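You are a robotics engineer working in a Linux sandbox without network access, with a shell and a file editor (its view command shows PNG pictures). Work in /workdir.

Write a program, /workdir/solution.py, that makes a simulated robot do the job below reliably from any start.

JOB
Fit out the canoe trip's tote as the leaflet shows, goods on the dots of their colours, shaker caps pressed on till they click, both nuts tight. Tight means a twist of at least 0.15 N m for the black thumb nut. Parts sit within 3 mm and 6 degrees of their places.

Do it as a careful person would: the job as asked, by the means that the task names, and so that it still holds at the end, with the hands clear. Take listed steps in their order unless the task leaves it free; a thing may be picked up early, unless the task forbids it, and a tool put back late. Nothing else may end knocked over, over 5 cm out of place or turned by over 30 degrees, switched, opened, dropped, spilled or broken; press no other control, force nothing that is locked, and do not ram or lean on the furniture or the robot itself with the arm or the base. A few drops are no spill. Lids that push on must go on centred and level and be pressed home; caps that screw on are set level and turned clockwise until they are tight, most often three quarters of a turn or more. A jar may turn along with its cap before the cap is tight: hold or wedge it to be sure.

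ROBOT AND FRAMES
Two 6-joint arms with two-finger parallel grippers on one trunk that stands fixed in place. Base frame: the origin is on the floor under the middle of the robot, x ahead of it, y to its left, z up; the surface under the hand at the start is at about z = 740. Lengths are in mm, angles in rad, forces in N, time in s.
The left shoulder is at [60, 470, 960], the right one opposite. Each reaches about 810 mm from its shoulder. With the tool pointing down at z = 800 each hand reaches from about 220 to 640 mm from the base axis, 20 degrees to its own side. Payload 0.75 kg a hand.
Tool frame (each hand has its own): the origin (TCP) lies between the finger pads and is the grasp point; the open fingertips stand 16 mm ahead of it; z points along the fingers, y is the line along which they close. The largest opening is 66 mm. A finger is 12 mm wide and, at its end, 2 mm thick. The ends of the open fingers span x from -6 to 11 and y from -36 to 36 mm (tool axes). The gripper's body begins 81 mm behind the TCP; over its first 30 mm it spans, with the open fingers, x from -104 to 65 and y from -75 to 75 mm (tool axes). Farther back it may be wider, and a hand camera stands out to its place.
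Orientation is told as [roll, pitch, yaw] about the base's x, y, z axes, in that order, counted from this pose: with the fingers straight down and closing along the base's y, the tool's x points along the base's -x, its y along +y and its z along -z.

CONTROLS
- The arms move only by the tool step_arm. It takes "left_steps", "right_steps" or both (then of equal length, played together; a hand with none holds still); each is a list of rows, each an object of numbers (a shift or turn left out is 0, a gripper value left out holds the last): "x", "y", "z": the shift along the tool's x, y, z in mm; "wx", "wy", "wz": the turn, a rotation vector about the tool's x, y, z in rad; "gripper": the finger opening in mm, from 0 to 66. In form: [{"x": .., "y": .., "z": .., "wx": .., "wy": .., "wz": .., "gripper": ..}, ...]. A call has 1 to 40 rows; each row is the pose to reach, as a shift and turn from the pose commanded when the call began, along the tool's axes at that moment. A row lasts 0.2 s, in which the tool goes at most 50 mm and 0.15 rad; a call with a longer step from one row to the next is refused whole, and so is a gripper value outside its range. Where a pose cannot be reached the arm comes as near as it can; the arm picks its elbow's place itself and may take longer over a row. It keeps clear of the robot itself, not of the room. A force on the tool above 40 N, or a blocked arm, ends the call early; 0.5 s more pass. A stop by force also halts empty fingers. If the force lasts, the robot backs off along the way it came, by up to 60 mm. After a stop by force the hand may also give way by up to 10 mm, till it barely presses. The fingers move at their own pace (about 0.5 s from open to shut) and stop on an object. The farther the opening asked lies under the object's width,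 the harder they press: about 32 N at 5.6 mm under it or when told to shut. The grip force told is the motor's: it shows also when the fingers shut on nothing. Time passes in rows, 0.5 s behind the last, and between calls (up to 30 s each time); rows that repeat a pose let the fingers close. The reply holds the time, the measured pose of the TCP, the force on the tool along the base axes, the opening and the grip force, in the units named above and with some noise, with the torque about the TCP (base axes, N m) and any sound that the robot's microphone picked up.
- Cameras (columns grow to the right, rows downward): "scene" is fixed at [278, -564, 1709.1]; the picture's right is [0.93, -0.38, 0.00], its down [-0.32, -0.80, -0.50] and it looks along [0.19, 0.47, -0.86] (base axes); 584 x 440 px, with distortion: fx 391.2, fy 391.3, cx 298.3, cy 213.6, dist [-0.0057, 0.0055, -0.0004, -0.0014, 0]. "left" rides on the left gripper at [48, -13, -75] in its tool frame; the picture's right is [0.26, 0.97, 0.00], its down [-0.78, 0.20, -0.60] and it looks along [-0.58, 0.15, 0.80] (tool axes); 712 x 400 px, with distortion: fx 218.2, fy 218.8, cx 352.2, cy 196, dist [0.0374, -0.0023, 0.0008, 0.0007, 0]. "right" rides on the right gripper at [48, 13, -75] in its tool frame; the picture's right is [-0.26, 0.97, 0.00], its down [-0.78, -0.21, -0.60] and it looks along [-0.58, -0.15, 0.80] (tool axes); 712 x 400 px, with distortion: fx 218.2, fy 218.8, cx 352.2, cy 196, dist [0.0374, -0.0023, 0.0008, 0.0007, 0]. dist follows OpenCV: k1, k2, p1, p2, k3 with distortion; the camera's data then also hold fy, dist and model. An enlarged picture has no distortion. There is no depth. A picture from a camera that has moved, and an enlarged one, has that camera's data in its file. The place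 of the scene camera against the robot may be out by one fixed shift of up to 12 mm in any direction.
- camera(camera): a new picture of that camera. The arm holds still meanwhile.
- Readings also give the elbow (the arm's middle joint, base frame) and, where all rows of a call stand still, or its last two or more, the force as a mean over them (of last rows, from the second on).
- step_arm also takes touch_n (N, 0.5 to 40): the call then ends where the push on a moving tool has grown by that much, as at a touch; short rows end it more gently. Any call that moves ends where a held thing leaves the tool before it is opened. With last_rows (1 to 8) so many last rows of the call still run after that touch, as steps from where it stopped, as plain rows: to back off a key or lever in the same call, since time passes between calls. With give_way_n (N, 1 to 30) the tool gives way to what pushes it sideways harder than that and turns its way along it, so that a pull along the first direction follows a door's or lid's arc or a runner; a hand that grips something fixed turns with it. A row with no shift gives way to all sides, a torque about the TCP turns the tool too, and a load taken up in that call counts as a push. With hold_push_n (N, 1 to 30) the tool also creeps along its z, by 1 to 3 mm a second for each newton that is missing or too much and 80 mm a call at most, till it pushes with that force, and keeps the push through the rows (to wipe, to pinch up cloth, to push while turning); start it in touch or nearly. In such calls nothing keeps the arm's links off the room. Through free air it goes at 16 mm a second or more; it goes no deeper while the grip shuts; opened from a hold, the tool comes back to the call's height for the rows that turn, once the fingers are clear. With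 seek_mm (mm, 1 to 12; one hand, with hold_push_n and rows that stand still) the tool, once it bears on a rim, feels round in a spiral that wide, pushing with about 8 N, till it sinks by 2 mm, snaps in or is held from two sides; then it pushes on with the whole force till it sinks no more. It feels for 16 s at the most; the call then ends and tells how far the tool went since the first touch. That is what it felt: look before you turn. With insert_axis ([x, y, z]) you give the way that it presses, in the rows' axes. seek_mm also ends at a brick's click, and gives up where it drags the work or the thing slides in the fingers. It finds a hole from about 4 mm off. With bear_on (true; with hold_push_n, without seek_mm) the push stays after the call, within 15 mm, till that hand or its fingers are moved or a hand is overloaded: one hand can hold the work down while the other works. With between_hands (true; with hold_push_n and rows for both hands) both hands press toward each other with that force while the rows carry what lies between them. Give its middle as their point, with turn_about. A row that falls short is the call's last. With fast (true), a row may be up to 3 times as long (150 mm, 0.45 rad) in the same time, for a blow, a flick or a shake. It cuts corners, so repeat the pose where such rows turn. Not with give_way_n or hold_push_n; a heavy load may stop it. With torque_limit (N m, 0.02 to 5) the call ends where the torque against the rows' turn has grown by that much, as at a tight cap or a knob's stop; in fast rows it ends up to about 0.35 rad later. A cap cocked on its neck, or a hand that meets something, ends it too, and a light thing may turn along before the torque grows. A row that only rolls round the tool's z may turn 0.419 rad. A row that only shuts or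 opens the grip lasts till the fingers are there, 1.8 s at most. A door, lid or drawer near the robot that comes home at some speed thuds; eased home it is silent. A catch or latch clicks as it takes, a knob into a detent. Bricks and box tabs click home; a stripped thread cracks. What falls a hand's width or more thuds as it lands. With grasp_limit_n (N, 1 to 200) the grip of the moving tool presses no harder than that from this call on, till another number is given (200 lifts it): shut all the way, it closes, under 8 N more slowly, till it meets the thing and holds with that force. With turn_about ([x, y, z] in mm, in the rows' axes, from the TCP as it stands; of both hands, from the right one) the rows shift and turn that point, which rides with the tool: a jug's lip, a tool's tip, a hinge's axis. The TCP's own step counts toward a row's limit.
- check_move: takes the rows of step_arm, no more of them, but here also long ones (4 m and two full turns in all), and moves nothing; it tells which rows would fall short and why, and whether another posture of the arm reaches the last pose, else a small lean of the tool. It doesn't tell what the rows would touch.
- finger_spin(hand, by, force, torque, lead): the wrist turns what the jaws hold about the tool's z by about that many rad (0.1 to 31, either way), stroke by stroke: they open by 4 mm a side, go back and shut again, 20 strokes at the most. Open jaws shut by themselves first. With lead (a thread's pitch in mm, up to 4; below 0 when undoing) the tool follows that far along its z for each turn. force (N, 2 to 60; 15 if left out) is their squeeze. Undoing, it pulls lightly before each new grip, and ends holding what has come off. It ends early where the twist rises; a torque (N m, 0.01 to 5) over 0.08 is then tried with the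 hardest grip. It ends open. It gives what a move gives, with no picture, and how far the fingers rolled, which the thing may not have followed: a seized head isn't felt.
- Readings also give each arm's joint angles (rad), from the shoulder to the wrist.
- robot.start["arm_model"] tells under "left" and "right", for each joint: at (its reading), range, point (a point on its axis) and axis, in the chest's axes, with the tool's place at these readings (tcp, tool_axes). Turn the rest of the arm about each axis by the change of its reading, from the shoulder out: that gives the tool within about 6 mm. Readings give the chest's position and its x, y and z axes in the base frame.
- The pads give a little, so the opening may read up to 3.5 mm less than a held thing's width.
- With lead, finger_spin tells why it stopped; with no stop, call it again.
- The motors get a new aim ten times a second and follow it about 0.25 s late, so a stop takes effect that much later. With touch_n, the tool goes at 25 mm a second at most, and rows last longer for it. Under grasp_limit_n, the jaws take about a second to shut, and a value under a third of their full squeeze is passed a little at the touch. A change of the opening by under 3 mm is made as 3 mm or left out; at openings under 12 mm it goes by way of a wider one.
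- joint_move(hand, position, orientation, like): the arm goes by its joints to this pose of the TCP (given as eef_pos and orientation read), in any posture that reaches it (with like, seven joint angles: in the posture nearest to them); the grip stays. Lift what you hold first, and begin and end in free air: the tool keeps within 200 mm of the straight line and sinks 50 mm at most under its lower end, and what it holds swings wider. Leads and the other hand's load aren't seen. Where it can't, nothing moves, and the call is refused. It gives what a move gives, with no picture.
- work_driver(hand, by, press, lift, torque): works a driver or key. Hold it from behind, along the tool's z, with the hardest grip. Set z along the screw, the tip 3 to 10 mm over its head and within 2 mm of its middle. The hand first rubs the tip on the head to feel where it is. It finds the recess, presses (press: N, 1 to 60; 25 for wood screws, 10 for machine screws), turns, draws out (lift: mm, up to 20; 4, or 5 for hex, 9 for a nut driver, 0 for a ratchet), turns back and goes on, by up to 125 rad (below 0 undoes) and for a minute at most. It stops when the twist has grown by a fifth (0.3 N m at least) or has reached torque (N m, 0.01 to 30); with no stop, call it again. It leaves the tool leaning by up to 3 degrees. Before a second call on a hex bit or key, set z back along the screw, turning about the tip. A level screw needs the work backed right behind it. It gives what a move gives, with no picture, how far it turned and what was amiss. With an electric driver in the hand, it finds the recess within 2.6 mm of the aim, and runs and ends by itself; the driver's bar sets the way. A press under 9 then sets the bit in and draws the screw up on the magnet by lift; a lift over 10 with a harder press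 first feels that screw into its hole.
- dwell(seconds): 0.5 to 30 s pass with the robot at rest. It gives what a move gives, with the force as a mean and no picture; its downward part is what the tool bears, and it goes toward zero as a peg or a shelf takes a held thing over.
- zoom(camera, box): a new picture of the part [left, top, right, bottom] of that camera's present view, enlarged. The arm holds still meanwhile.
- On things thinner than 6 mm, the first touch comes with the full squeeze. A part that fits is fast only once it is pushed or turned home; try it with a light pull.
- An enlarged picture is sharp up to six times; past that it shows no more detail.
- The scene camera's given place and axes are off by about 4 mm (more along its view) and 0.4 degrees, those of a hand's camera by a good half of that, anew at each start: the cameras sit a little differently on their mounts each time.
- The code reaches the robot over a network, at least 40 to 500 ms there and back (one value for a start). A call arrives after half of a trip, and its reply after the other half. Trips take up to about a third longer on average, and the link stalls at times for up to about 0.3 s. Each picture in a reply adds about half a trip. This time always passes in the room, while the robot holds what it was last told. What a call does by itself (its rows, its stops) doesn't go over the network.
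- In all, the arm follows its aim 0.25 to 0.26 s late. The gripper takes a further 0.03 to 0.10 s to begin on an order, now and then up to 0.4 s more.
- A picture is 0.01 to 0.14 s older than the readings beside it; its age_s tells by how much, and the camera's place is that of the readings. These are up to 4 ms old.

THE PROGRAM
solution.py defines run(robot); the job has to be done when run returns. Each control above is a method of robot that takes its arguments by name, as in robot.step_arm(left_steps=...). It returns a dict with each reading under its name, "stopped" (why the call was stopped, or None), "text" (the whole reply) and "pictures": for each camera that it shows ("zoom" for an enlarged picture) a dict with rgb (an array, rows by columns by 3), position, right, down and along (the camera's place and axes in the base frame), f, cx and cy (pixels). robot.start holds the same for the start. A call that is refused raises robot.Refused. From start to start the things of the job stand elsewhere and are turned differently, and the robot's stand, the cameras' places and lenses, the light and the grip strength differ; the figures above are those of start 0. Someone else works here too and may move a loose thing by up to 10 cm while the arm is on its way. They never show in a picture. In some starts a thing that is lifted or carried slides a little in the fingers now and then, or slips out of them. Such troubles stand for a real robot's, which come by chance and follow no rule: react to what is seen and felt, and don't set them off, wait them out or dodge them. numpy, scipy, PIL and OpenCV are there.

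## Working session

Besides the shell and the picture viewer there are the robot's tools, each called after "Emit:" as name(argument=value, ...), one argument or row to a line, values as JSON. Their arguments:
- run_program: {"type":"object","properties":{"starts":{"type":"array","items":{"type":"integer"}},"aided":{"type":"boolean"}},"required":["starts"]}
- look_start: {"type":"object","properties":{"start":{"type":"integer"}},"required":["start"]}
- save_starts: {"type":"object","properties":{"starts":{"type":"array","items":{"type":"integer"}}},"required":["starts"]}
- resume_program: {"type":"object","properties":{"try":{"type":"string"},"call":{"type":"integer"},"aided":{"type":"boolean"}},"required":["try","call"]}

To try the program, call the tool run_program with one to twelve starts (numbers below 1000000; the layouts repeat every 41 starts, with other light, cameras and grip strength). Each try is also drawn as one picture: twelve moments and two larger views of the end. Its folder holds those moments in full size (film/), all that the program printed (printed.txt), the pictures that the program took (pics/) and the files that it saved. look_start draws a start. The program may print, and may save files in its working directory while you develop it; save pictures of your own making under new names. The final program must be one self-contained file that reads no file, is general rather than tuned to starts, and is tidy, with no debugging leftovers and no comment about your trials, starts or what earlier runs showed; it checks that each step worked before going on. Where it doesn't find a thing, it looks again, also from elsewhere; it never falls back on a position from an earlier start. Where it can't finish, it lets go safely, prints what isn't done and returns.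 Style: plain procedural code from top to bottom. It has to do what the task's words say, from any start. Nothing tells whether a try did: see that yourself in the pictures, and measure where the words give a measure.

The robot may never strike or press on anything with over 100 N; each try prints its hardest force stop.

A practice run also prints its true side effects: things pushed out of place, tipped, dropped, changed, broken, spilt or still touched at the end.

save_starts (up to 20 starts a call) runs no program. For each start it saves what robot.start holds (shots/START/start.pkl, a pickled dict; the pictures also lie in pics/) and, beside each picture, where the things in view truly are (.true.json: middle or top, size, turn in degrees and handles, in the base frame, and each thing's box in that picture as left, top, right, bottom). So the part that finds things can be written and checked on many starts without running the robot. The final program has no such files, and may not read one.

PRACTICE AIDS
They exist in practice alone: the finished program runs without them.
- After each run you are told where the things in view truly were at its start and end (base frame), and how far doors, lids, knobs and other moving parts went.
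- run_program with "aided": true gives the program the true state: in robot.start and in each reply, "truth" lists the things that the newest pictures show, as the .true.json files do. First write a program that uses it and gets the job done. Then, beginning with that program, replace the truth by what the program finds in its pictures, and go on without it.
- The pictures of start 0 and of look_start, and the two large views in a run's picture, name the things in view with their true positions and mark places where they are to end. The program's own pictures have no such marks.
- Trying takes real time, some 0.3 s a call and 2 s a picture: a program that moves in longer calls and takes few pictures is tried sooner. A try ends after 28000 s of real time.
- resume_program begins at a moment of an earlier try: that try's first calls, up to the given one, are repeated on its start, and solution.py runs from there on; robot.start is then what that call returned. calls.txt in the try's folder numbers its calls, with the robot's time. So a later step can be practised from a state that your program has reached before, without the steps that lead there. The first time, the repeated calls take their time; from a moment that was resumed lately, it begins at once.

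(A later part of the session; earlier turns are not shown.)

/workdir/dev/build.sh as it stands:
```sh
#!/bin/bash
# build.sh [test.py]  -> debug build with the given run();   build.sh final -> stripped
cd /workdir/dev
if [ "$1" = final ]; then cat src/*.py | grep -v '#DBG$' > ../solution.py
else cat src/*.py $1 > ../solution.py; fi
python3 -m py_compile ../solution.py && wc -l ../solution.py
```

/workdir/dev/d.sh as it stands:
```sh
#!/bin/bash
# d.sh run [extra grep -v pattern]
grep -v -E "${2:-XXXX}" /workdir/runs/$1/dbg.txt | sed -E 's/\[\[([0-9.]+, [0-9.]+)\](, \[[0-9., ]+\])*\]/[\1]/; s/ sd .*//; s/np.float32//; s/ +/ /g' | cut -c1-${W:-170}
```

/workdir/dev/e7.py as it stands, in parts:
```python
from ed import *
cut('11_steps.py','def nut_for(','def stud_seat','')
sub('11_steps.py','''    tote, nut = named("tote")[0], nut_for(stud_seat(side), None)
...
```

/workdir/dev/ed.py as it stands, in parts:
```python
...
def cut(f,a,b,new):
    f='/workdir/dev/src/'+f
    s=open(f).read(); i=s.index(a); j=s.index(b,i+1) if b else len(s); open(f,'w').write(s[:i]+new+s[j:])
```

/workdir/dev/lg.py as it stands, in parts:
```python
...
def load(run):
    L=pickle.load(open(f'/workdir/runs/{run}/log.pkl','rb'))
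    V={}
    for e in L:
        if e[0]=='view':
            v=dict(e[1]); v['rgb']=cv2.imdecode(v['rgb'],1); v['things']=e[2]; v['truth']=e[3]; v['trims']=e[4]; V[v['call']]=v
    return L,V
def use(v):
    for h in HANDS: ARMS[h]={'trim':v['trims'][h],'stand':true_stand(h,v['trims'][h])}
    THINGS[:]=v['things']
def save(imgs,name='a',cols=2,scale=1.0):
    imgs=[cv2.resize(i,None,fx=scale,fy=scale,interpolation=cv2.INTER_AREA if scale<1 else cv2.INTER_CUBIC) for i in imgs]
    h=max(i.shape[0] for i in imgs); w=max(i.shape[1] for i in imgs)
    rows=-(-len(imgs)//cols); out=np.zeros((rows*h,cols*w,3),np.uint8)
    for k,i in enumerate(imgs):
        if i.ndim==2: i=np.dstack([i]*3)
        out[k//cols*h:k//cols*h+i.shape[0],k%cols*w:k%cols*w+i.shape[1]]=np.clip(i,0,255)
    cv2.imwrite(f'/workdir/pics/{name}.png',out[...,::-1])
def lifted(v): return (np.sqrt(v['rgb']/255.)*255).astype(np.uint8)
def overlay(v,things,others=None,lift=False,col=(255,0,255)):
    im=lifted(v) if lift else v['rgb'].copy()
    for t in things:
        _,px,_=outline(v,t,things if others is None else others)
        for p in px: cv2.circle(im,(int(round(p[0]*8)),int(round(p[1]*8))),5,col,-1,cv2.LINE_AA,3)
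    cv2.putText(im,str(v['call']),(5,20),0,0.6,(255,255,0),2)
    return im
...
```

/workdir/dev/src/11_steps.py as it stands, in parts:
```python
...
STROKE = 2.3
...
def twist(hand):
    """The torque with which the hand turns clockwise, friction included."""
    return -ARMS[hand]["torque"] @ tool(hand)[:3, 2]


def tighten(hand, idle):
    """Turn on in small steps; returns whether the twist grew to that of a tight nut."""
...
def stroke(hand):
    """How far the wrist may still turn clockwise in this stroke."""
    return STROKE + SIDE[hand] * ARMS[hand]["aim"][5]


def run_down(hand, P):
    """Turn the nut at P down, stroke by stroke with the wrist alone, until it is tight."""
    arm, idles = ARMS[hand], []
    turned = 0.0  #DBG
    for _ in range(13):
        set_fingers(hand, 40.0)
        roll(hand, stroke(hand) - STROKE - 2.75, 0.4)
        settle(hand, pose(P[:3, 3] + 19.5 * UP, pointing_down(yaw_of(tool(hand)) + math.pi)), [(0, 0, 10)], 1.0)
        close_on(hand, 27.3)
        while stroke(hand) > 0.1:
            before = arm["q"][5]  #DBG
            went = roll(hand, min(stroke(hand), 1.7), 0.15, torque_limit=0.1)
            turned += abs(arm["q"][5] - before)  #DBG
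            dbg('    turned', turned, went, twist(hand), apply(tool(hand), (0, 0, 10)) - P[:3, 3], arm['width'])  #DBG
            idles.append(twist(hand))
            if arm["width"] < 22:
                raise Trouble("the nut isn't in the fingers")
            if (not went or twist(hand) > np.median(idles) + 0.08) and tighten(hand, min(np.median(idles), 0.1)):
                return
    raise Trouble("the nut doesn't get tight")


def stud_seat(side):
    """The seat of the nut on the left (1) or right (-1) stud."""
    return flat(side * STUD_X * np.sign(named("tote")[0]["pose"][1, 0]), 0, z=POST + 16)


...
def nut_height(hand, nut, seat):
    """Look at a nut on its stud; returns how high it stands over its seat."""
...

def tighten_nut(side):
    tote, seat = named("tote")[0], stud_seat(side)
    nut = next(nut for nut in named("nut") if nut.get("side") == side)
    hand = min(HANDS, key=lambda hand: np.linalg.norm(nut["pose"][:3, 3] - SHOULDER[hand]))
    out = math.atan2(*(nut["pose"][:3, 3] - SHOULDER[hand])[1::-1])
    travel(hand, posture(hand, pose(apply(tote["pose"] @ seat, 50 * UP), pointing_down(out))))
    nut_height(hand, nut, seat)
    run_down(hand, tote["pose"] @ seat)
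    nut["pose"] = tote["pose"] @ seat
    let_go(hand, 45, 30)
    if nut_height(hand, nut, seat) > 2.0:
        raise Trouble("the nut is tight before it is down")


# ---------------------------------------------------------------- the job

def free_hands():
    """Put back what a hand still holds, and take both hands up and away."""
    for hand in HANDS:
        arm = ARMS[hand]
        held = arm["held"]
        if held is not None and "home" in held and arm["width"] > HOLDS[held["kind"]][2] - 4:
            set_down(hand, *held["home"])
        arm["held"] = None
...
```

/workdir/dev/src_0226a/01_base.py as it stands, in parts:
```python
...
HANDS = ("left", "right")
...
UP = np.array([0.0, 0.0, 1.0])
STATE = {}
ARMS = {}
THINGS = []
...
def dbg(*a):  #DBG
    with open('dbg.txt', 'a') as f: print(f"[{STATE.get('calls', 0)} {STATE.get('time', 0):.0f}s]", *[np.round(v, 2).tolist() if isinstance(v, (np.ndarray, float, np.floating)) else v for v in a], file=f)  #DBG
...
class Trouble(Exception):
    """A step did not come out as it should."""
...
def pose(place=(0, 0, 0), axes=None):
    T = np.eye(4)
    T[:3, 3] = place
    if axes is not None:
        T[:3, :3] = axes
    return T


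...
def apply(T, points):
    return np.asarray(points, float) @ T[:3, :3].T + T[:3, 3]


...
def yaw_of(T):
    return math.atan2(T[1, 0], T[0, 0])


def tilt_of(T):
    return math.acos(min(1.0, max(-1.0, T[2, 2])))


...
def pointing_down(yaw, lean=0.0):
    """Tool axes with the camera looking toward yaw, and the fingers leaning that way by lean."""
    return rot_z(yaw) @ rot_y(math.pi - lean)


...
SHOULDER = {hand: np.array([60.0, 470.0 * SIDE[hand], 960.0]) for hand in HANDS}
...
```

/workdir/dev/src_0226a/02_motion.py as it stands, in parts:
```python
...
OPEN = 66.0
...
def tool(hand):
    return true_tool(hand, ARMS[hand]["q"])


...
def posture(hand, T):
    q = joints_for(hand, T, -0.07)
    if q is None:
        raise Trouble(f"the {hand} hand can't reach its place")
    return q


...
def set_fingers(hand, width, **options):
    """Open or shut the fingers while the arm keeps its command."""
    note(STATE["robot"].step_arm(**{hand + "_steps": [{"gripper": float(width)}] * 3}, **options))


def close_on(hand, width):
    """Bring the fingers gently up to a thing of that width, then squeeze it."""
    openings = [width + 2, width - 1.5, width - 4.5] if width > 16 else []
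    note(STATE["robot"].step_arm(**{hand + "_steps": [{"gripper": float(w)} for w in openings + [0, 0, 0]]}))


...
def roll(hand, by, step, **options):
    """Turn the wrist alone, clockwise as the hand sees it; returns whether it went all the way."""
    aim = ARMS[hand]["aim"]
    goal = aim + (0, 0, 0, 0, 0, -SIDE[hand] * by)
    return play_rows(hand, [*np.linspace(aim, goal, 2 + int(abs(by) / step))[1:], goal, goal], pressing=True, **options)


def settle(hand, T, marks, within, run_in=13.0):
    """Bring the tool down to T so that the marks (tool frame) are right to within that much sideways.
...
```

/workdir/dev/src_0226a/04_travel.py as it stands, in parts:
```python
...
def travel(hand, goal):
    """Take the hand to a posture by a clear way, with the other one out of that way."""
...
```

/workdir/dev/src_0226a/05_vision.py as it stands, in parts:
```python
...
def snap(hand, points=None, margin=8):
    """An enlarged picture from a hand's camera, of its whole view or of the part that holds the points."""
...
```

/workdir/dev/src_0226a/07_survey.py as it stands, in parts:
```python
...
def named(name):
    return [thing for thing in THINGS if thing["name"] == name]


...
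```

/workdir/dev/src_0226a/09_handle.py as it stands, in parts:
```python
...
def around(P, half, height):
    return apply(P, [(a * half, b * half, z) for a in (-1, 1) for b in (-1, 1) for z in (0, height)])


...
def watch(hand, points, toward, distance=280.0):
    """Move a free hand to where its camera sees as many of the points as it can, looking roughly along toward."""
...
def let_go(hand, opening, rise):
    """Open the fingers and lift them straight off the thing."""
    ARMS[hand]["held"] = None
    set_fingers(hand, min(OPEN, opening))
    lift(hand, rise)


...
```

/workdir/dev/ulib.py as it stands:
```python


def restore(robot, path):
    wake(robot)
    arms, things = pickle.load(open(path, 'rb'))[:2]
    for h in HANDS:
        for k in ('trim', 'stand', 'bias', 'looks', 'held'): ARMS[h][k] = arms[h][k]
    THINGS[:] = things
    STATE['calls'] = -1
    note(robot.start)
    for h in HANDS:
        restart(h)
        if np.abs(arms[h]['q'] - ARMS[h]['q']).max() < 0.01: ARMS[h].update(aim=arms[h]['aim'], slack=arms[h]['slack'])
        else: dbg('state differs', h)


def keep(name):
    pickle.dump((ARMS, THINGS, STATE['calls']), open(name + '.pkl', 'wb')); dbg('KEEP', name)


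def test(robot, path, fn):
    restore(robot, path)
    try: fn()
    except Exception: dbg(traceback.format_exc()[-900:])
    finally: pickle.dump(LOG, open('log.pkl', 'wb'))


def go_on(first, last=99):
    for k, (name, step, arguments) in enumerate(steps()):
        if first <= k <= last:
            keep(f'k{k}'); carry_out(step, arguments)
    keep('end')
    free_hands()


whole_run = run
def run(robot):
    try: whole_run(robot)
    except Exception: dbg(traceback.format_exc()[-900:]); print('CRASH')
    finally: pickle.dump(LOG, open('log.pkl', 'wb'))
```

```bash
cd /workdir/dev; cat > u31.py <<'E'
def main():
    side = -1
    tote, seat = named("tote")[0], stud_seat(side)
    nut = next(nut for nut in named("nut") if nut.get("side") == side)
    hand = 'right'; arm = ARMS[hand]
    out = math.atan2(*(nut["pose"][:3, 3] - SHOULDER[hand])[1::-1])
    travel(hand, posture(hand, pose(apply(tote["pose"] @ seat, 50 * UP), pointing_down(out))))
    nut_height(hand, nut, seat)
    P = tote['pose'] @ seat
    marks = around(P, 18, 25)
    watch('left', marks, 2 * P[:3, 1], 230)
    def say(*a):
        dbg(*a, apply(tool(hand), (0, 0, 10)) - P[:3, 3], 'tilt', math.degrees(math.pi - tilt_of(tool(hand))), 'q5', arm['q'][5], 'F', arm['force'], 'M', twist(hand), 'w', arm['width'])
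        snap('left', marks, 5); snap(hand, marks, 5)
    for k in range(3):
        set_fingers(hand, 40.0)
        roll(hand, stroke(hand) - STROKE - 2.75, 0.4); say('back')
        settle(hand, pose(P[:3, 3] + 19.5 * UP, pointing_down(yaw_of(tool(hand)) + math.pi)), [(0, 0, 10)], 1.0); say('settled')
        close_on(hand, 27.3); say('closed')
        while stroke(hand) > 0.1:
            went = roll(hand, min(stroke(hand), 1.7), 0.15, torque_limit=0.1); say('cw')
            if arm['width'] < 22: return

def run(robot):
    test(robot, '/workdir/runs/032_start4/k20.pkl', main)
E
./build.sh "ulib.py u31.py"
```

```text
2260 ../solution.py
```

Emit:
resume_program(
  try="032_start4",
  call=922,
)

```text
start 4: the program ran to its end; ended at 1843 s after 66 calls; force stops 0; side effects: none; picture: runs/033_start4/film.png
truly, at the start (base frame, mm): plywood tote middle [429.0, 55.0, 828.0], turned -91.0 degrees; long divider middle [420.0, 270.0, 778.0], turned 0.0 degrees; short divider middle [420.0, 310.0, 778.0], turned 0.0 degrees; short divider middle [420.0, 350.0, 778.0], turned 0.0 degrees; short divider middle [420.0, 390.0, 778.0], turned 0.0 degrees; salt shaker middle [436.0, -265.0, 782.0], turned -25.0 degrees; pepper shaker middle [588.0, 95.0, 782.0], turned -56.0 degrees; cinnamon shaker middle [677.0, -338.0, 782.0], turned 11.0 degrees; chili shaker middle [536.0, -208.0, 782.0], turned -29.0 degrees; oil flask middle [368.0, -390.0, 797.0], turned 2.0 degrees; syrup flask middle [462.0, -141.0, 797.0], turned -5.0 degrees; soap flask middle [508.0, -364.0, 797.0], turned -173.0 degrees; match tin middle [648.0, -190.0, 787.0], turned -157.0 degrees; carrying bar middle [286.0, 84.0, 748.0], turned 93.0 degrees; shaker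 cap middle [306.0, -138.0, 747.0], turned -161.0 degrees; shaker cap middle [325.0, -465.0, 747.0], turned -172.0 degrees
truly, at the end (base frame, mm): plywood tote middle [411.0, 39.0, 828.0], turned -98.0 degrees; long divider middle [411.0, 40.0, 779.0], turned -98.0 degrees; short divider middle [402.0, -26.0, 779.0], turned -8.0 degrees; short divider middle [411.0, 39.0, 779.0], turned -8.0 degrees; short divider middle [420.0, 105.0, 779.0], turned -8.0 degrees; salt shaker middle [392.0, 142.0, 791.0], turned 67.0 degrees; pepper shaker middle [380.0, 77.0, 791.0], turned -94.0 degrees; cinnamon shaker middle [372.0, 12.0, 791.0], turned 44.0 degrees; chili shaker middle [366.0, -53.0, 791.0], turned -55.0 degrees; oil flask middle [456.0, 133.0, 806.0], turned -36.0 degrees; syrup flask middle [448.0, 68.0, 806.0], turned -23.0 degrees; soap flask middle [441.0, 4.0, 806.0], turned -140.0 degrees; match tin middle [430.0, -63.0, 796.0], turned -155.0 degrees; carrying bar middle [410.0, 40.0, 898.0], turned 82.0 degrees; shaker cap middle [380.0, 77.0, 832.0], turned 159.0 degrees; shaker cap middle [366.0, -53.0, 831.0], turned -108.0 degrees
```

```bash
cd /workdir/dev; ./d.sh 033_start4; python3 - <<'E'
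from lg import *
L,V=load('033_start4')
vs=[v for c,v in sorted(V.items()) if v['hand']=='left']
ims=[]
for v in vs:
    im=lifted(v).copy(); cv2.putText(im,str(v['call']),(5,40),0,1.2,(255,255,0),2); ims.append(im)
print(len(ims),ims[0].shape)
save(ims[:16],'a',4,0.5)
E
```

```text
[5 1770s] fit tote 0.75 817 moved [0.14, -0.79, -0.08, 0.02, 0.09, 0.03]
[5 1770s] nut height 0.79 [0.02, -0.04, 7.91]
[10 1781s] back [3.37, 3.77, 31.15] tilt 1.26 q5 -2.76 F [-5.6, -4.8, -1.1] M -0.06 w 40.0
[14 1785s] settle right 2 1.01 [0.56]
[14 1785s] settled [0.0, -1.01, 10.06] tilt 0.4 q5 -2.77 F [-1.3, -2.7, 0.1] M 0.05 w 40.0
[17 1787s] closed [0.49, -0.12, 9.55] tilt 0.19 q5 -2.77 F [3.2, 2.8, 7.0] M 0.05 w 26.2
[20 1791s] cw [0.27, -0.63, 9.36] tilt 0.28 q5 -1.07 F [0.5, -1.5, 1.5] M 0.05 w 26.2
[23 1795s] cw [-0.52, -0.58, 8.85] tilt 0.56 q5 0.63 F [-1.3, -1.9, 1.1] M 0.06 w 26.2
[26 1799s] cw [-0.09, -0.03, 8.44] tilt 0.36 q5 2.3 F [2.0, 1.9, 5.2] M 0.08 w 26.2
[32 1806s] back [3.75, -3.41, 7.27] tilt 0.35 q5 -2.76 F [0.0, -0.1, 1.8] M -0.09 w 40.0
[36 1810s] settle right 2 0.26 [-0.15]
[36 1810s] settled [0.17, 0.2, 9.35] tilt 0.26 q5 -2.75 F [-0.5, -0.7, 0.8] M 0.02 w 40.2
[39 1813s] closed [0.3, 0.57, 8.48] tilt 0.2 q5 -2.74 F [-0.5, -1.3, 1.3] M -0.05 w 26.2
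[42 1818s] cw [-1.09, -3.59, 8.11] tilt 0.74 q5 -1.04 F [-0.1, -1.2, 6.7] M 0.08 w 26.0
[45 1822s] cw [-5.18, -1.5, 7.91] tilt 0.93 q5 0.65 F [-2.9, -2.9, 5.6] M 0.04 w 26.0
[48 1826s] cw [-2.68, 2.11, 7.51] tilt 0.22 q5 2.3 F [0.9, -0.4, 0.3] M 0.06 w 26.0
[54 1832s] back [-1.27, 0.55, 6.93] tilt 0.2 q5 -2.74 F [0.5, 1.4, 1.7] M -0.03 w 40.0
[58 1837s] settle right 2 0.88 [-1.06]
[58 1837s] settled [0.74, 0.49, 8.44] tilt 0.09 q5 -2.75 F [0.9, 0.2, 1.4] M 0.05 w 40.0
[61 1839s] closed [-0.31, 0.15, 6.95] tilt 0.16 q5 -2.75 F [-1.4, -1.2, 0.1] M 0.05 w 0.0
[64 1843s] cw [-1.75, -0.7, 5.35] tilt 0.46 q5 -1.05 F [2.3, 2.4, 1.2] M 0.06 w 0.0
16 (398, 712, 3)
```

View /workdir/pics/a.png

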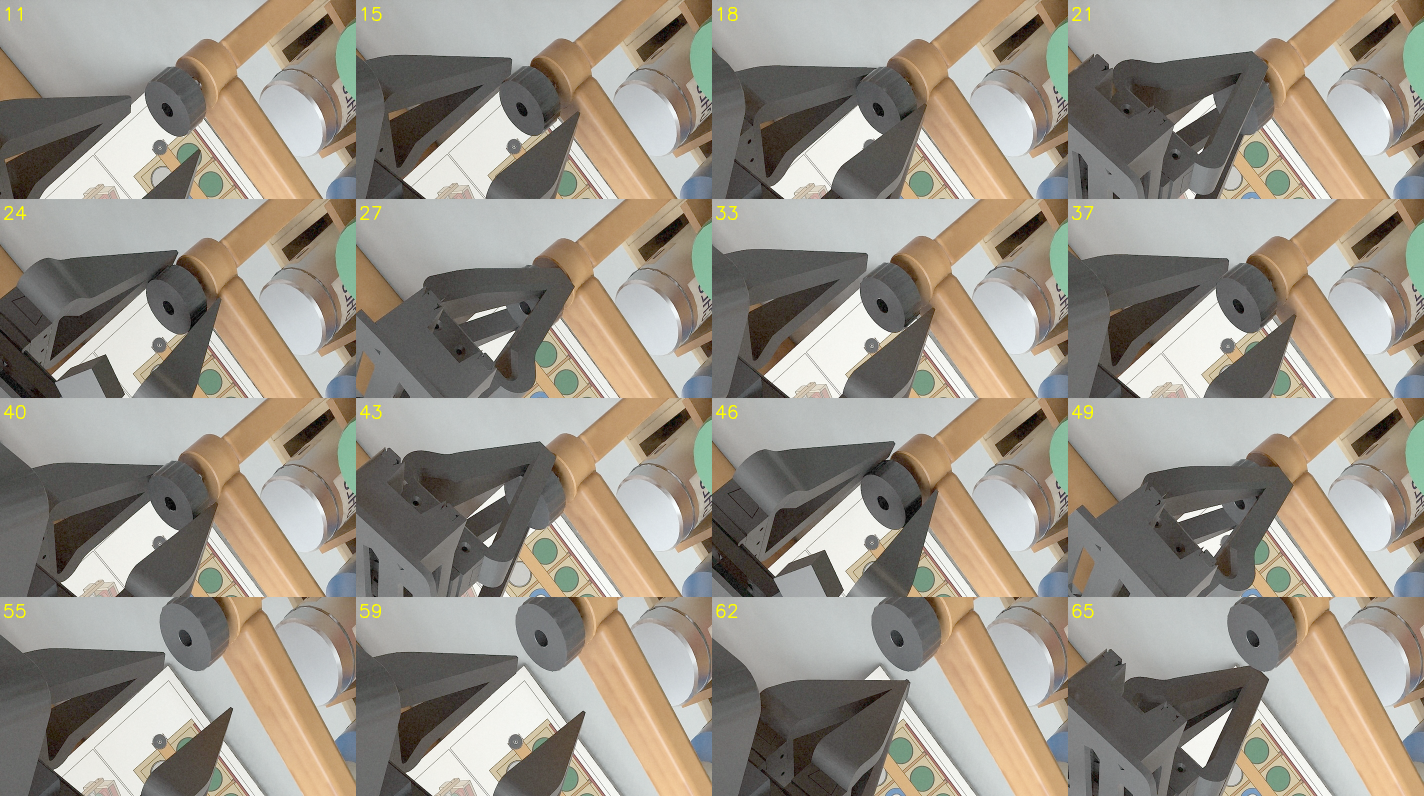

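```bash
cd /workdir/dev; cat ed.py; python3 - <<'E'
from ed import *
cut('11_steps.py','def run_down(hand, P):','def stud_seat(side):','''def turn_nut(hand, idles):
    """Turn the nut in the fingers through a stroke with the wrist alone; returns whether it got tight."""
    while stroke(hand) > 0.1:
        went = roll(hand, min(stroke(hand), 1.7), 0.15, torque_limit=0.1)
        dbg('    turned', stroke(hand), went, twist(hand), apply(tool(hand), (0, 0, 10)) - STATE['P'][:3, 3], ARMS[hand]['width'])  #DBG
        if ARMS[hand]["width"] < 22:
            return False
        if went and twist(hand) < np.median(idles) + 0.08:
            idles.append(twist(hand))
        elif tighten(hand, np.median(idles)):
            return True
    return False


''')
cut('11_steps.py','def tighten_nut(side):','# ---------------------------------------------------------------- the job','''def tighten_nut(side):
    """Run a nut down stroke by stroke; the fingers stay over the bar, and go up while the wrist turns back."""
    tote, seat = named("tote")[0], stud_seat(side)
    nut = next(nut for nut in named("nut") if nut.get("side") == side)
    hand = min(HANDS, key=lambda hand: np.linalg.norm(nut["pose"][:3, 3] - SHOULDER[hand]))
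    out = math.atan2(*(nut["pose"][:3, 3] - SHOULDER[hand])[1::-1])
    travel(hand, posture(hand, pose(apply(tote["pose"] @ seat, 50 * UP), pointing_down(out))))
    idles = [0.07]
    for _ in range(13):
        roll(hand, stroke(hand) - STROKE - 2.75, 0.4)
        height = nut_height(hand, nut, seat)
        place = apply(tote["pose"] @ seat, (21.5 + 0.7 * height) * UP)
        STATE['P'] = tote["pose"] @ seat  #DBG
        settle(hand, pose(place, pointing_down(yaw_of(tool(hand)) + math.pi)), [(0, 0, 10)], 1.0)
        close_on(hand, 27.3)
        tight = turn_nut(hand, idles)
        let_go(hand, OPEN, 25)
        if tight and nut_height(hand, nut, seat) < 2.0:
            return
    raise Trouble("the nut doesn't get tight")


''')
E
cat > u31.py <<'E'
def run(robot):
    s = {1758: 4, 1525: 0, 1800: 3, 1712: 6}[min((1758, 1525, 1800, 1712), key=lambda t: abs(t - robot.start['time_s']))]
    test(robot, f'/workdir/runs/032_start{s}/k20.pkl', lambda: go_on(20))
E
./build.sh "ulib.py u31.py"
```

```text
def sub(f,a,b):
    f='/workdir/dev/src/'+f if '/' not in f else f
    s=open(f).read(); assert s.count(a)>=1,(f,a); open(f,'w').write(s.replace(a,b,1))
def cut(f,a,b,new):
    f='/workdir/dev/src/'+f
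    s=open(f).read(); i=s.index(a); j=s.index(b,i+1) if b else len(s); open(f,'w').write(s[:i]+new+s[j:])
2238 ../solution.py
```

Emit:
resume_program(
  try="032_start4",
  call=922,
)

```text
start 4: the program ran to its end; ended at 2360 s after 386 calls; force stops 0; side effects: none; picture: runs/034_start4/film.png
truly, at the start (base frame, mm): plywood tote middle [429.0, 55.0, 828.0], turned -91.0 degrees; long divider middle [420.0, 270.0, 778.0], turned 0.0 degrees; short divider middle [420.0, 310.0, 778.0], turned 0.0 degrees; short divider middle [420.0, 350.0, 778.0], turned 0.0 degrees; short divider middle [420.0, 390.0, 778.0], turned 0.0 degrees; salt shaker middle [436.0, -265.0, 782.0], turned -25.0 degrees; pepper shaker middle [588.0, 95.0, 782.0], turned -56.0 degrees; cinnamon shaker middle [677.0, -338.0, 782.0], turned 11.0 degrees; chili shaker middle [536.0, -208.0, 782.0], turned -29.0 degrees; oil flask middle [368.0, -390.0, 797.0], turned 2.0 degrees; syrup flask middle [462.0, -141.0, 797.0], turned -5.0 degrees; soap flask middle [508.0, -364.0, 797.0], turned -173.0 degrees; match tin middle [648.0, -190.0, 787.0], turned -157.0 degrees; carrying bar middle [286.0, 84.0, 748.0], turned 93.0 degrees; shaker cap middle [306.0, -138.0, 747.0], turned -161.0 degrees; shaker cap middle [325.0, -465.0, 747.0], turned -172.0 degrees
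truly, at the end (base frame, mm): plywood tote middle [429.0, 54.0, 828.0], turned -91.0 degrees; long divider middle [429.0, 54.0, 779.0], turned -91.0 degrees; short divider middle [427.0, -11.0, 779.0], turned -1.0 degrees; short divider middle [429.0, 54.0, 779.0], turned -1.0 degrees; short divider middle [431.0, 120.0, 779.0], turned -1.0 degrees; salt shaker middle [398.0, 154.0, 791.0], turned 73.0 degrees; pepper shaker middle [394.0, 88.0, 791.0], turned -87.0 degrees; cinnamon shaker middle [393.0, 23.0, 791.0], turned 50.0 degrees; chili shaker middle [394.0, -43.0, 791.0], turned -49.0 degrees; oil flask middle [463.0, 153.0, 806.0], turned -29.0 degrees; syrup flask middle [463.0, 87.0, 806.0], turned -16.0 degrees; soap flask middle [463.0, 22.0, 806.0], turned -134.0 degrees; match tin middle [459.0, -46.0, 796.0], turned -149.0 degrees; carrying bar middle [429.0, 54.0, 898.0], turned 88.0 degrees; shaker cap middle [394.0, 88.0, 832.0], turned 165.0 degrees; shaker cap middle [394.0, -43.0, 831.0], turned -103.0 degrees
Mishap: the nut doesn't get tight.
Mishap: the nut doesn't show on its stud.
Mishap: the nut doesn't show on its stud.
Mishap: the nut doesn't show on its stud.
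```

```bash
cd /workdir/dev; W=110 ./d.sh 034_start4 "search|KEEP tr|settle" | head -150
```

```text
[0 1758s] KEEP k20
[7 1773s] fit tote 0.76 877 moved [0.04, -0.29, 0.57, 0.15, 0.27, -0.11]
[7 1773s] nut height 0.81 [0.08, -0.09, 7.6]
[13 1787s] turned 3.36 True 0.02 [-1.69, 1.89, 12.17] 26.5
[14 1790s] turned 1.66 True 0.06 [1.15, -0.1, 11.78] 26.5
[15 1794s] turned 0.0 True 0.07 [-0.82, -2.65, 11.57] 26.5
[21 1801s] fit tote 0.78 952 moved [0.37, -0.9, 0.2, 0.01, 0.24, -0.28]
[21 1801s] nut height 0.83 [0.18, -0.3, 7.02]
[26 1814s] turned 3.35 True 0.05 [-0.13, 0.56, 14.06] 26.9
[27 1817s] turned 1.65 True 0.05 [0.7, -0.26, 13.88] 26.9
[28 1820s] turned 0.0 True 0.06 [-0.24, -1.34, 13.47] 26.9
[34 1828s] fit tote 0.74 993 moved [0.28, -0.48, 0.22, -0.09, 0.21, -0.08]
[34 1828s] nut height 0.78 [0.28, -0.48, 6.37]
[37 1837s] turned 3.37 True 0.06 [-0.15, 0.73, 15.3] 26.2
[38 1841s] turned 1.67 True 0.05 [0.59, -0.08, 15.11] 26.2
[39 1844s] turned 0.0 True 0.06 [-0.04, -1.0, 14.9] 26.2
[45 1852s] fit tote 0.74 991 moved [-0.02, 0.04, -0.19, -0.2, 0.17, -0.01]
[45 1852s] nut height 0.8 [0.39, -0.68, 5.57]
[51 1867s] turned 3.35 True 0.03 [-0.46, -0.01, 13.18] 26.7
[52 1870s] turned 1.65 True 0.08 [-0.35, -0.11, 13.08] 26.7
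[53 1874s] turned 0.0 True 0.03 [-0.46, -0.34, 12.78] 26.7
[59 1881s] fit tote 0.75 973 moved [-0.3, -0.2, 0.0, -0.3, 0.14, 0.0]
[59 1881s] nut height 0.75 [0.46, -0.83, 4.78]
[63 1891s] turned 3.35 True 0.07 [-0.6, -0.87, 11.75] 26.9
[64 1895s] turned 1.65 True 0.06 [-1.01, -0.56, 11.44] 26.9
[65 1898s] turned 0.0 True 0.07 [-0.73, -0.16, 11.14] 26.9
[71 1906s] fit tote 0.72 985 moved [0.37, -0.24, -0.26, -0.28, 0.13, 0.03]
[71 1906s] nut height 0.8 [0.53, -0.98, 3.93]
[76 1918s] turned 3.35 True 0.06 [-0.43, -0.13, 14.39] 26.2
[77 1921s] turned 1.65 True 0.08 [-0.22, -0.13, 14.09] 26.2
[78 1925s] turned 0.0 True 0.09 [-0.33, -0.35, 13.79] 26.2
[84 1933s] fit tote 0.72 993 moved [-0.02, -0.02, -0.42, -0.32, 0.05, 0.04]
[84 1933s] nut height 0.79 [0.58, -1.05, 3.16]
[88 1943s] turned 3.35 True 0.05 [-0.31, -1.16, 12.97] 26.9
[89 1946s] !! right ['stopped in row 11 (right hand): the torque grew by the amount asked; the commanded pose 
[89 1946s] turned 1.89 False -0.24 [-1.35, -0.76, 12.76] 26.9
[90 1948s] twist 0.12 0.06
[91 1949s] twist 0.16 0.06
[92 1951s] twist 0.21 0.06
[93 1952s] twist 0.27 0.06
[94 1953s] twist 0.18 0.06
[95 1955s] twist 0.13 0.06
[96 1956s] twist 0.04 0.06
[97 1958s] twist 0.08 0.06
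[98 1959s] twist 0.13 0.06
[99 1960s] twist 0.2 0.06
[100 1962s] twist 0.18 0.06
[101 1963s] !! right ['stopped in row 3 (right hand): the torque grew by the amount asked; the commanded pose 
[101 1963s] turned 1.2 False -0.28 [-6.19, 1.08, 12.62] 25.8
[102 1964s] twist 0.03 0.06
[103 1966s] twist -0.01 0.06
[104 1967s] twist 0.06 0.06
[105 1968s] !! right ['stopped in row 3 (right hand): the torque grew by the amount asked; the commanded pose 
[105 1968s] turned 0.9 False 0.09 [-9.8, 5.09, 12.64] 22.5
[106 1970s] twist 0.38 0.06
[109 1972s] fit tote 0.8 581 moved [-0.25, 0.09, -0.13, -0.25, -0.05, 0.23]
[109 1972s] nut height 0.8 [0.71, -0.83, 2.79]
[112 1977s] fit tote 0.7 1033 moved [0.33, 0.41, -0.48, -0.06, 0.03, -0.27]
[112 1977s] nut height 0.68 [0.7, -0.51, 2.16]
[116 1985s] !! right ['stopped in row 3 (right hand): the torque grew by the amount asked; the commanded pose 
[116 1985s] turned 4.85 False -0.35 [-0.41, -0.26, 11.1] 26.2
[117 1986s] twist 0.3 0.06
[120 1989s] fit tote 0.75 1024 moved [0.09, 0.04, 0.22, -0.13, -0.03, -0.07]
[120 1989s] nut height 0.8 [0.67, -0.43, 2.34]
[122 1990s] fit tote 0.75 953 moved [-0.03, 0.14, -0.17, -0.08, 0.01, 0.0]
[122 1990s] nut height 0.76 [0.63, -0.42, 2.24]
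[126 1998s] !! right ['stopped in row 2 (right hand): the torque grew by the amount asked; the commanded pose 
[126 1998s] turned 5.0 False -0.37 [-0.0, -0.47, 10.9] 26.2
[127 1999s] twist 0.12 0.06
[128 2001s] twist 0.23 0.06
[129 2002s] twist 0.26 0.06
[130 2004s] twist 0.34 0.06
[133 2006s] fit tote 0.76 1013 moved [0.14, -0.25, 0.05, -0.13, -0.03, -0.01]
[133 2006s] nut height 0.8 [0.59, -0.4, 2.28]
[135 2008s] fit tote 0.77 942 moved [-0.08, 0.17, 0.05, -0.05, 0.03, -0.03]
[135 2008s] nut height 0.78 [0.56, -0.38, 2.23]
[141 2020s] !! right ['stopped in row 3 (right hand): the torque grew by the amount asked; the commanded pose 
[141 2020s] turned 4.94 False -0.43 [-2.05, -0.91, 11.75] 26.5
[142 2021s] twist 0.21 0.06
[143 2022s] twist 0.26 0.06
[144 2024s] twist 0.39 0.06
[147 2026s] fit tote 0.75 1073 moved [0.09, -0.15, 0.27, -0.06, 0.01, 0.03]
[147 2026s] nut height 0.79 [0.53, -0.3, 2.41]
[149 2028s] fit tote 0.77 949 moved [-0.17, -0.07, 0.03, -0.07, 0.05, -0.02]
[149 2028s] nut height 0.74 [0.53, -0.33, 2.27]
[154 2038s] !! right ['stopped in row 3 (right hand): the torque grew by the amount asked; the commanded pose 
[154 2038s] turned 4.89 False -0.34 [-0.37, -0.38, 8.61] 26.2
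[155 2040s] twist 0.2 0.06
[156 2041s] twist 0.31 0.06
[157 2043s] twist 0.4 0.06
[160 2045s] fit tote 0.76 1229 moved [0.19, 0.22, 0.05, 0.02, 0.02, 0.08]
[160 2045s] nut height 0.81 [0.5, -0.25, 2.48]
[162 2047s] fit tote 0.75 915 moved [-0.39, 0.13, 0.21, -0.02, 0.07, -0.09]
[162 2047s] nut height 0.75 [0.51, -0.27, 2.33]
[167 2057s] !! right ['stopped in row 2 (right hand): the torque grew by the amount asked; the commanded pose 
[167 2057s] turned 5.01 False -0.43 [-1.43, -1.03, 10.3] 26.5
[168 2058s] twist 0.19 0.06
[169 2060s] twist 0.29 0.06
[170 2061s] twist 0.3 0.06
[173 2064s] fit tote 0.76 1025 moved [0.26, -0.06, 0.23, -0.03, 0.03, 0.0]
[173 2064s] nut height 0.82 [0.47, -0.25, 2.38]
[175 2066s] fit tote 0.79 953 moved [-0.08, -0.11, 0.18, -0.03, 0.08, -0.02]
[175 2066s] nut height 0.79 [0.49, -0.29, 2.17]
[180 2075s] !! right ['stopped in row 3 (right hand): the torque grew by the amount asked; the commanded pose 
[180 2075s] turned 4.97 False -0.43 [0.69, -0.13, 12.02] 26.2
[181 2077s] twist 0.18 0.06
[182 2078s] twist 0.26 0.06
[183 2080s] twist 0.28 0.06
[186 2082s] fit tote 0.76 1004 moved [0.11, -0.19, 0.15, -0.06, 0.05, -0.04]
[186 2082s] nut height 0.81 [0.47, -0.24, 2.3]
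[186 2082s] TROUBLE the nut doesn't get tight ['carry_out', 'tighten_nut']
[237 2152s] fit tote 0.76 884 moved [0.4, -0.09, 0.48, -0.01, 0.05, -0.19]
[237 2152s] nut height 0.79 [0.48, -0.3, 2.13]
[241 2160s] !! right ['stopped in row 3 (right hand): the torque grew by the amount asked; the commanded pose 
[241 2160s] turned 4.91 False -0.36 [-1.92, -0.87, 9.61] 26.2
[242 2162s] twist 0.26 0.07
[245 2164s] fit tote 0.75 1020 moved [0.15, -0.09, 0.2, -0.02, 0.0, 0.02]
[245 2164s] nut height 0.81 [0.46, -0.22, 2.31]
[247 2166s] fit tote 0.78 915 moved [-0.38, 0.07, 0.1, 0.05, 0.1, -0.01]
[247 2166s] nut height 0.73 [0.46, -0.25, 2.19]
[251 2174s] !! right ['stopped in row 3 (right hand): the torque grew by the amount asked; the commanded pose 
[251 2174s] turned 4.9 False -0.34 [0.08, -0.32, 12.74] 26.2
[252 2175s] twist 0.19 0.07
[253 2177s] twist 0.31 0.07
[254 2178s] twist 0.32 0.07
[257 2181s] fit tote 0.76 1134 moved [0.11, -0.51, 0.09, 0.01, 0.03, 0.05]
[257 2181s] nut height 0.8 [0.46, -0.13, 2.5]
[259 2183s] fit tote 0.79 975 moved [-0.14, 0.58, 0.09, 0.04, 0.09, -0.04]
[259 2183s] nut height 0.78 [0.43, -0.1, 2.43]
[263 2191s] !! right ['stopped in row 3 (right hand): the torque grew by the amount asked; the commanded pose 
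[263 2191s] turned 4.87 False -0.35 [-0.77, -0.49, 11.9] 26.2
[264 2192s] twist 0.28 0.07
[267 2195s] fit tote 0.74 1013 moved [0.03, -0.18, 0.2, 0.02, 0.07, -0.07]
[267 2195s] nut height 0.81 [0.41, -0.05, 2.54]
[269 2196s] fit tote 0.78 934 moved [0.08, 0.44, 0.05, 0.08, 0.08, 0.04]
[269 2196s] nut height 0.75 [0.38, 0.06, 2.67]
[273 2204s] !! right ['stopped in row 3 (right hand): the torque grew by the amount asked; the commanded pose 
[273 2204s] turned 4.87 False -0.36 [-0.67, -0.37, 10.1] 26.2
[274 2206s] twist 0.25 0.07
[277 2208s] fit tote 0.79 1026 moved [0.11, -0.38, 0.25, 0.1, 0.06, 0.05]
[277 2208s] nut height 0.73 [0.35, 0.41, 3.35]
[279 2210s] fit tote 0.78 951 moved [-0.21, 0.17, 0.33, 0.02, 0.08, -0.08]
[279 2210s] nut height 0.49 [0.09, 0.59, 3.24]
[284 2220s] !! right ['stopped in row 3 (right hand): the torque grew by the amount asked; the commanded pose 
[284 2220s] turned 4.85 False -0.36 [-1.72, -0.72, 12.63] 26.5
[285 2221s] twist 0.26 0.07
[288 2224s] fit tote 0.71 949 moved [-0.02, -0.34, 0.06, 0.0, 0.04, 0.03]
[288 2224s] nut height 0.16 [-0.1, 0.64, 2.51]
[288 2224s] TROUBLE the nut doesn't show on its stud ['carry_out', 'tighten_nut', 'nut_height']
[337 2292s] fit tote 0.73 826 moved [0.58, 0.1, 0.21, 0.12, 0.0, -0.19]
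```

```bash
cd /workdir/dev; grep -n "nut" src/03_shapes.py src/07_survey.py src/10_arrange.py; sed -n 1,110p src/03_shapes.py; python3 - <<'E'
from lg import *
L,V=load('034_start4')
ims=[]
for c in (7,120,279,288,337):
    v=V[c]; use(v); ims.append(overlay(v,[t for t in THINGS if t['kind'] in('nut','bar')],lift=True))
L,V=load('033_start4')
ims.append(lifted(V[55]))
save(ims,'a',2,1.0)
E
```

```text
src/03_shapes.py:150:    "nut": turned_shape([(0, 13.7), (12, 13.6)], [(0, 13.7), (12, 13.5), (12, 3.37), (12, 3.37)]),
src/07_survey.py:28:ROUND = ("flask", "shaker", "capped shaker", "tin", "cap", "nut")
src/07_survey.py:35:    "cap": (-0.70, -0.20, -0.52), "nut": (-0.75, -0.78, -0.75),
src/07_survey.py:45:    "nut": {14: np.vstack([ring(0, 0, 0, 13.5), ring(0, 0, 0, 3.5)])},
src/07_survey.py:95:    heights, radius = {"nut": ((12,), 9), "cap": ((14,), 15), "flask": ((25, 45, 93), 24)}.get(thing["kind"], ((15, 30, 42), 23.9))
src/07_survey.py:183:    survey(missing + [new_thing(name) for name in ["cap"] * 4 + ["nut"] * 2], survey_views(0))
src/10_arrange.py:3:LOW = ("bar", "cap", "nut")
src/10_arrange.py:52:    jobs = [("nut", flat(x, 0, 0, POST + 16)) for x in (-STUD_X, STUD_X)]
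# ---------------------------------------------------------------- shapes
# A shape holds convex solids (as planes), points on its sharp edges with their directions, and barrels:
# round parts (one end, its radius, the other end, its radius) whose outline depends on the view.

PLANES = 20
FLOOR = 9.0
WALL = 52.0
POST = 150.0
STUD = 176.0
STUD_X = 146.5
PITCH = 66.0
DOT_RADIUS = 16.75
RACK_ROWS = (0.0, 40.0, 80.0, 120.0)
GOODS = {
    "oil flask": ("flask", -1.5, 0.5, (0.09, 0.08, -0.56)),
    "syrup flask": ("flask", -0.5, 0.5, (0.01, -0.41, -0.69)),
    "soap flask": ("flask", 0.5, 0.5, (-0.90, -0.32, 0.37)),
    "match tin": ("tin", 1.5, 0.5, (-0.28, -0.10, 0.23)),
    "salt shaker": ("shaker", -1.5, -0.5, (0.32, 0.49, 0.74)),
    "pepper shaker": ("shaker", -0.5, -0.5, (-0.87, -0.71, -0.40)),
    "cinnamon shaker": ("shaker", 0.5, -0.5, (-0.23, -0.51, -0.54)),
    "chili shaker": ("shaker", 1.5, -0.5, (-0.01, -0.83, -0.67)),
}
DOTS = np.array([(column * PITCH, row * PITCH, FLOOR) for _, column, row, _ in GOODS.values()])
DOT_TINTS = np.array([tint for *_, tint in GOODS.values()])


def hull(corners):
    corners = np.asarray(corners, float)
    planes = ConvexHull(corners).equations
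    planes = planes[np.unique(np.round(planes * (200, 200, 200, 5)), axis=0, return_index=True)[1]]
    assert len(planes) <= PLANES, len(planes)  #DBG
    middle = (corners.min(0) + corners.max(0)) / 2
    return np.resize(planes, (PLANES, 4)), middle, np.linalg.norm(corners - middle, axis=1).max(), corners


def block(xs, ys, zs):
    return hull([(x, y, z) for x in xs for y in ys for z in zs])


def drum(x, y, z0, r0, z1, r1):
    turns = np.arange(16) * math.pi / 8
    return hull([(x + r * math.cos(a), y + r * math.sin(a), z) for z, r in ((z0, r0), (z1, r1)) for a in turns])


def edge(*corners):
    rows = []
    for a, b in zip(np.array(corners, float), np.array(corners[1:], float)):
        length = np.linalg.norm(b - a)
        count = max(1, round(length))
        rows += [np.concatenate([a + (b - a) * (i + 0.5) / count, (b - a) / length]) for i in range(count)]
    return np.array(rows)


def ring(x, y, z, radius):
    a = np.linspace(0, 2 * math.pi, max(12, round(2 * math.pi * radius)), endpoint=False)
    return np.column_stack([x + radius * np.cos(a), y + radius * np.sin(a), 0 * a + z, -np.sin(a), np.cos(a), 0 * a])


def shape(solids, edges=(), barrels=()):
    planes, middles, radii, corners = zip(*solids)
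    return {"planes": np.array(planes), "middles": np.array(middles), "radii": np.array(radii), "corners": corners,
            "barrels": list(barrels), "edges": np.vstack(list(edges) + [np.zeros((0, 6))])}


def tote_shape():
    solids = [block((-139.5, 139.5), (-73.5, 73.5), (0, FLOOR))]
    edges = [ring(x, y, z + 0.2, DOT_RADIUS) for x, y, z in DOTS] + [edge((-129.5, -68.5, WALL), (129.5, -68.5, WALL))]
    barrels = []
    for s in (-1, 1):
        solids += [block((-139.5, 139.5), (63.5 * s, 73.5 * s), (0, WALL)), block((129.5 * s, 139.5 * s), (-73.5, 73.5), (0, WALL)),
                   hull([(s * STUD_X + u * a, v * b, z) for u in (-1, 1) for v in (-1, 1) for a, b in ((7, 11.8), (5.8, 13))
                         for z in (4, POST)]), drum(s * STUD_X, 0, POST, 3, STUD, 3)]
        barrels += [((s * STUD_X, 0, POST + 2), 2.9, (s * STUD_X, 0, STUD - 2), 2.9)]
        barrels += [((s * STUD_X + u, v, WALL + 10), 2, (s * STUD_X + u, v, POST - 4), 2) for u in (-5, 5) for v in (-11, 11)]
        edges += [edge((-139, 73.5 * s, WALL), (139, 73.5 * s, WALL))]
        for x in (-PITCH, 0, PITCH):
            for u in (-1, 1):
                edges += [edge((x + 4.3 * u, 63.5 * s, WALL), (x + 4.3 * u, 68.5 * s, WALL)),
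                          edge((x + 2.9 * u, 63.5 * s, FLOOR + 10), (x + 2.9 * u, 63.5 * s, WALL - 4))]
        for a, b in ((-129.5, -70.3), (-61.7, -4.3), (4.3, 61.7), (70.3, 129.5)):
            edges += [edge((a, 63.5 * s, WALL), (b, 63.5 * s, WALL))]
        for v in (-1, 1):
            edges += [edge((129.5 * s, 63.5 * v, WALL), (129.5 * s, 4.3 * v, WALL), (134.5 * s, 4.3 * v, WALL)),
                      edge((139.5 * s, 73 * v, WALL), (139.5 * s, 15 * v, WALL)),
                      edge((129.5 * s, 2.9 * v, FLOOR + 10), (129.5 * s, 2.9 * v, WALL - 4))]
    return shape(solids, edges, barrels)


def turned_shape(profile, rings):
    """A round thing, from the (height, radius) corners of its profile and those that show as rings."""
    parts = [(z0, r0, z1, r1) for (z0, r0), (z1, r1) in zip(profile, profile[1:]) if z1 > z0]
    return shape([drum(0, 0, *part) for part in parts], [ring(0, 0, z, r) for z, r in rings],
                 [((0, 0, z0), r0, (0, 0, z1), r1) for z0, r0, z1, r1 in parts if z1 - z0 > 8])


def divider_shape(half, slots, mouth):
    """A divider whose slots open toward its top (mouth 1) or its foot (mouth -1)."""
    open_z, root_z, shut_z = 30 + 29.8 * mouth, 30 - 0.5 * mouth, 30 - 29.8 * mouth
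    ends = [-half] + [x + d for x in slots for d in (-2.9, 2.9)] + [half]
    solids = [block((-half, half), (-2.5, 2.5), (shut_z, root_z))]
    solids += [block(span, (-2.5, 2.5), (shut_z, open_z)) for span in zip(ends[::2], ends[1::2])]
    edges = [edge((x, -2.5, 59.8), (x, 2.5, 59.8)) for x in (-half, half)]
    for y in (-2.5, 2.5):
        edges += [edge((-half + 2, y, shut_z), (half - 2, y, shut_z))]
        edges += [edge((a + 2, y, open_z), (b - 2, y, open_z)) for a, b in zip(ends[::2], ends[1::2])]
        edges += [edge((x, y, 2), (x, y, 59.8)) for x in (-half, half)]
        edges += [edge((x, y, root_z), (x, y, open_z - 2 * mouth)) for x in ends[1:-1]]
    return shape(solids, edges)
```

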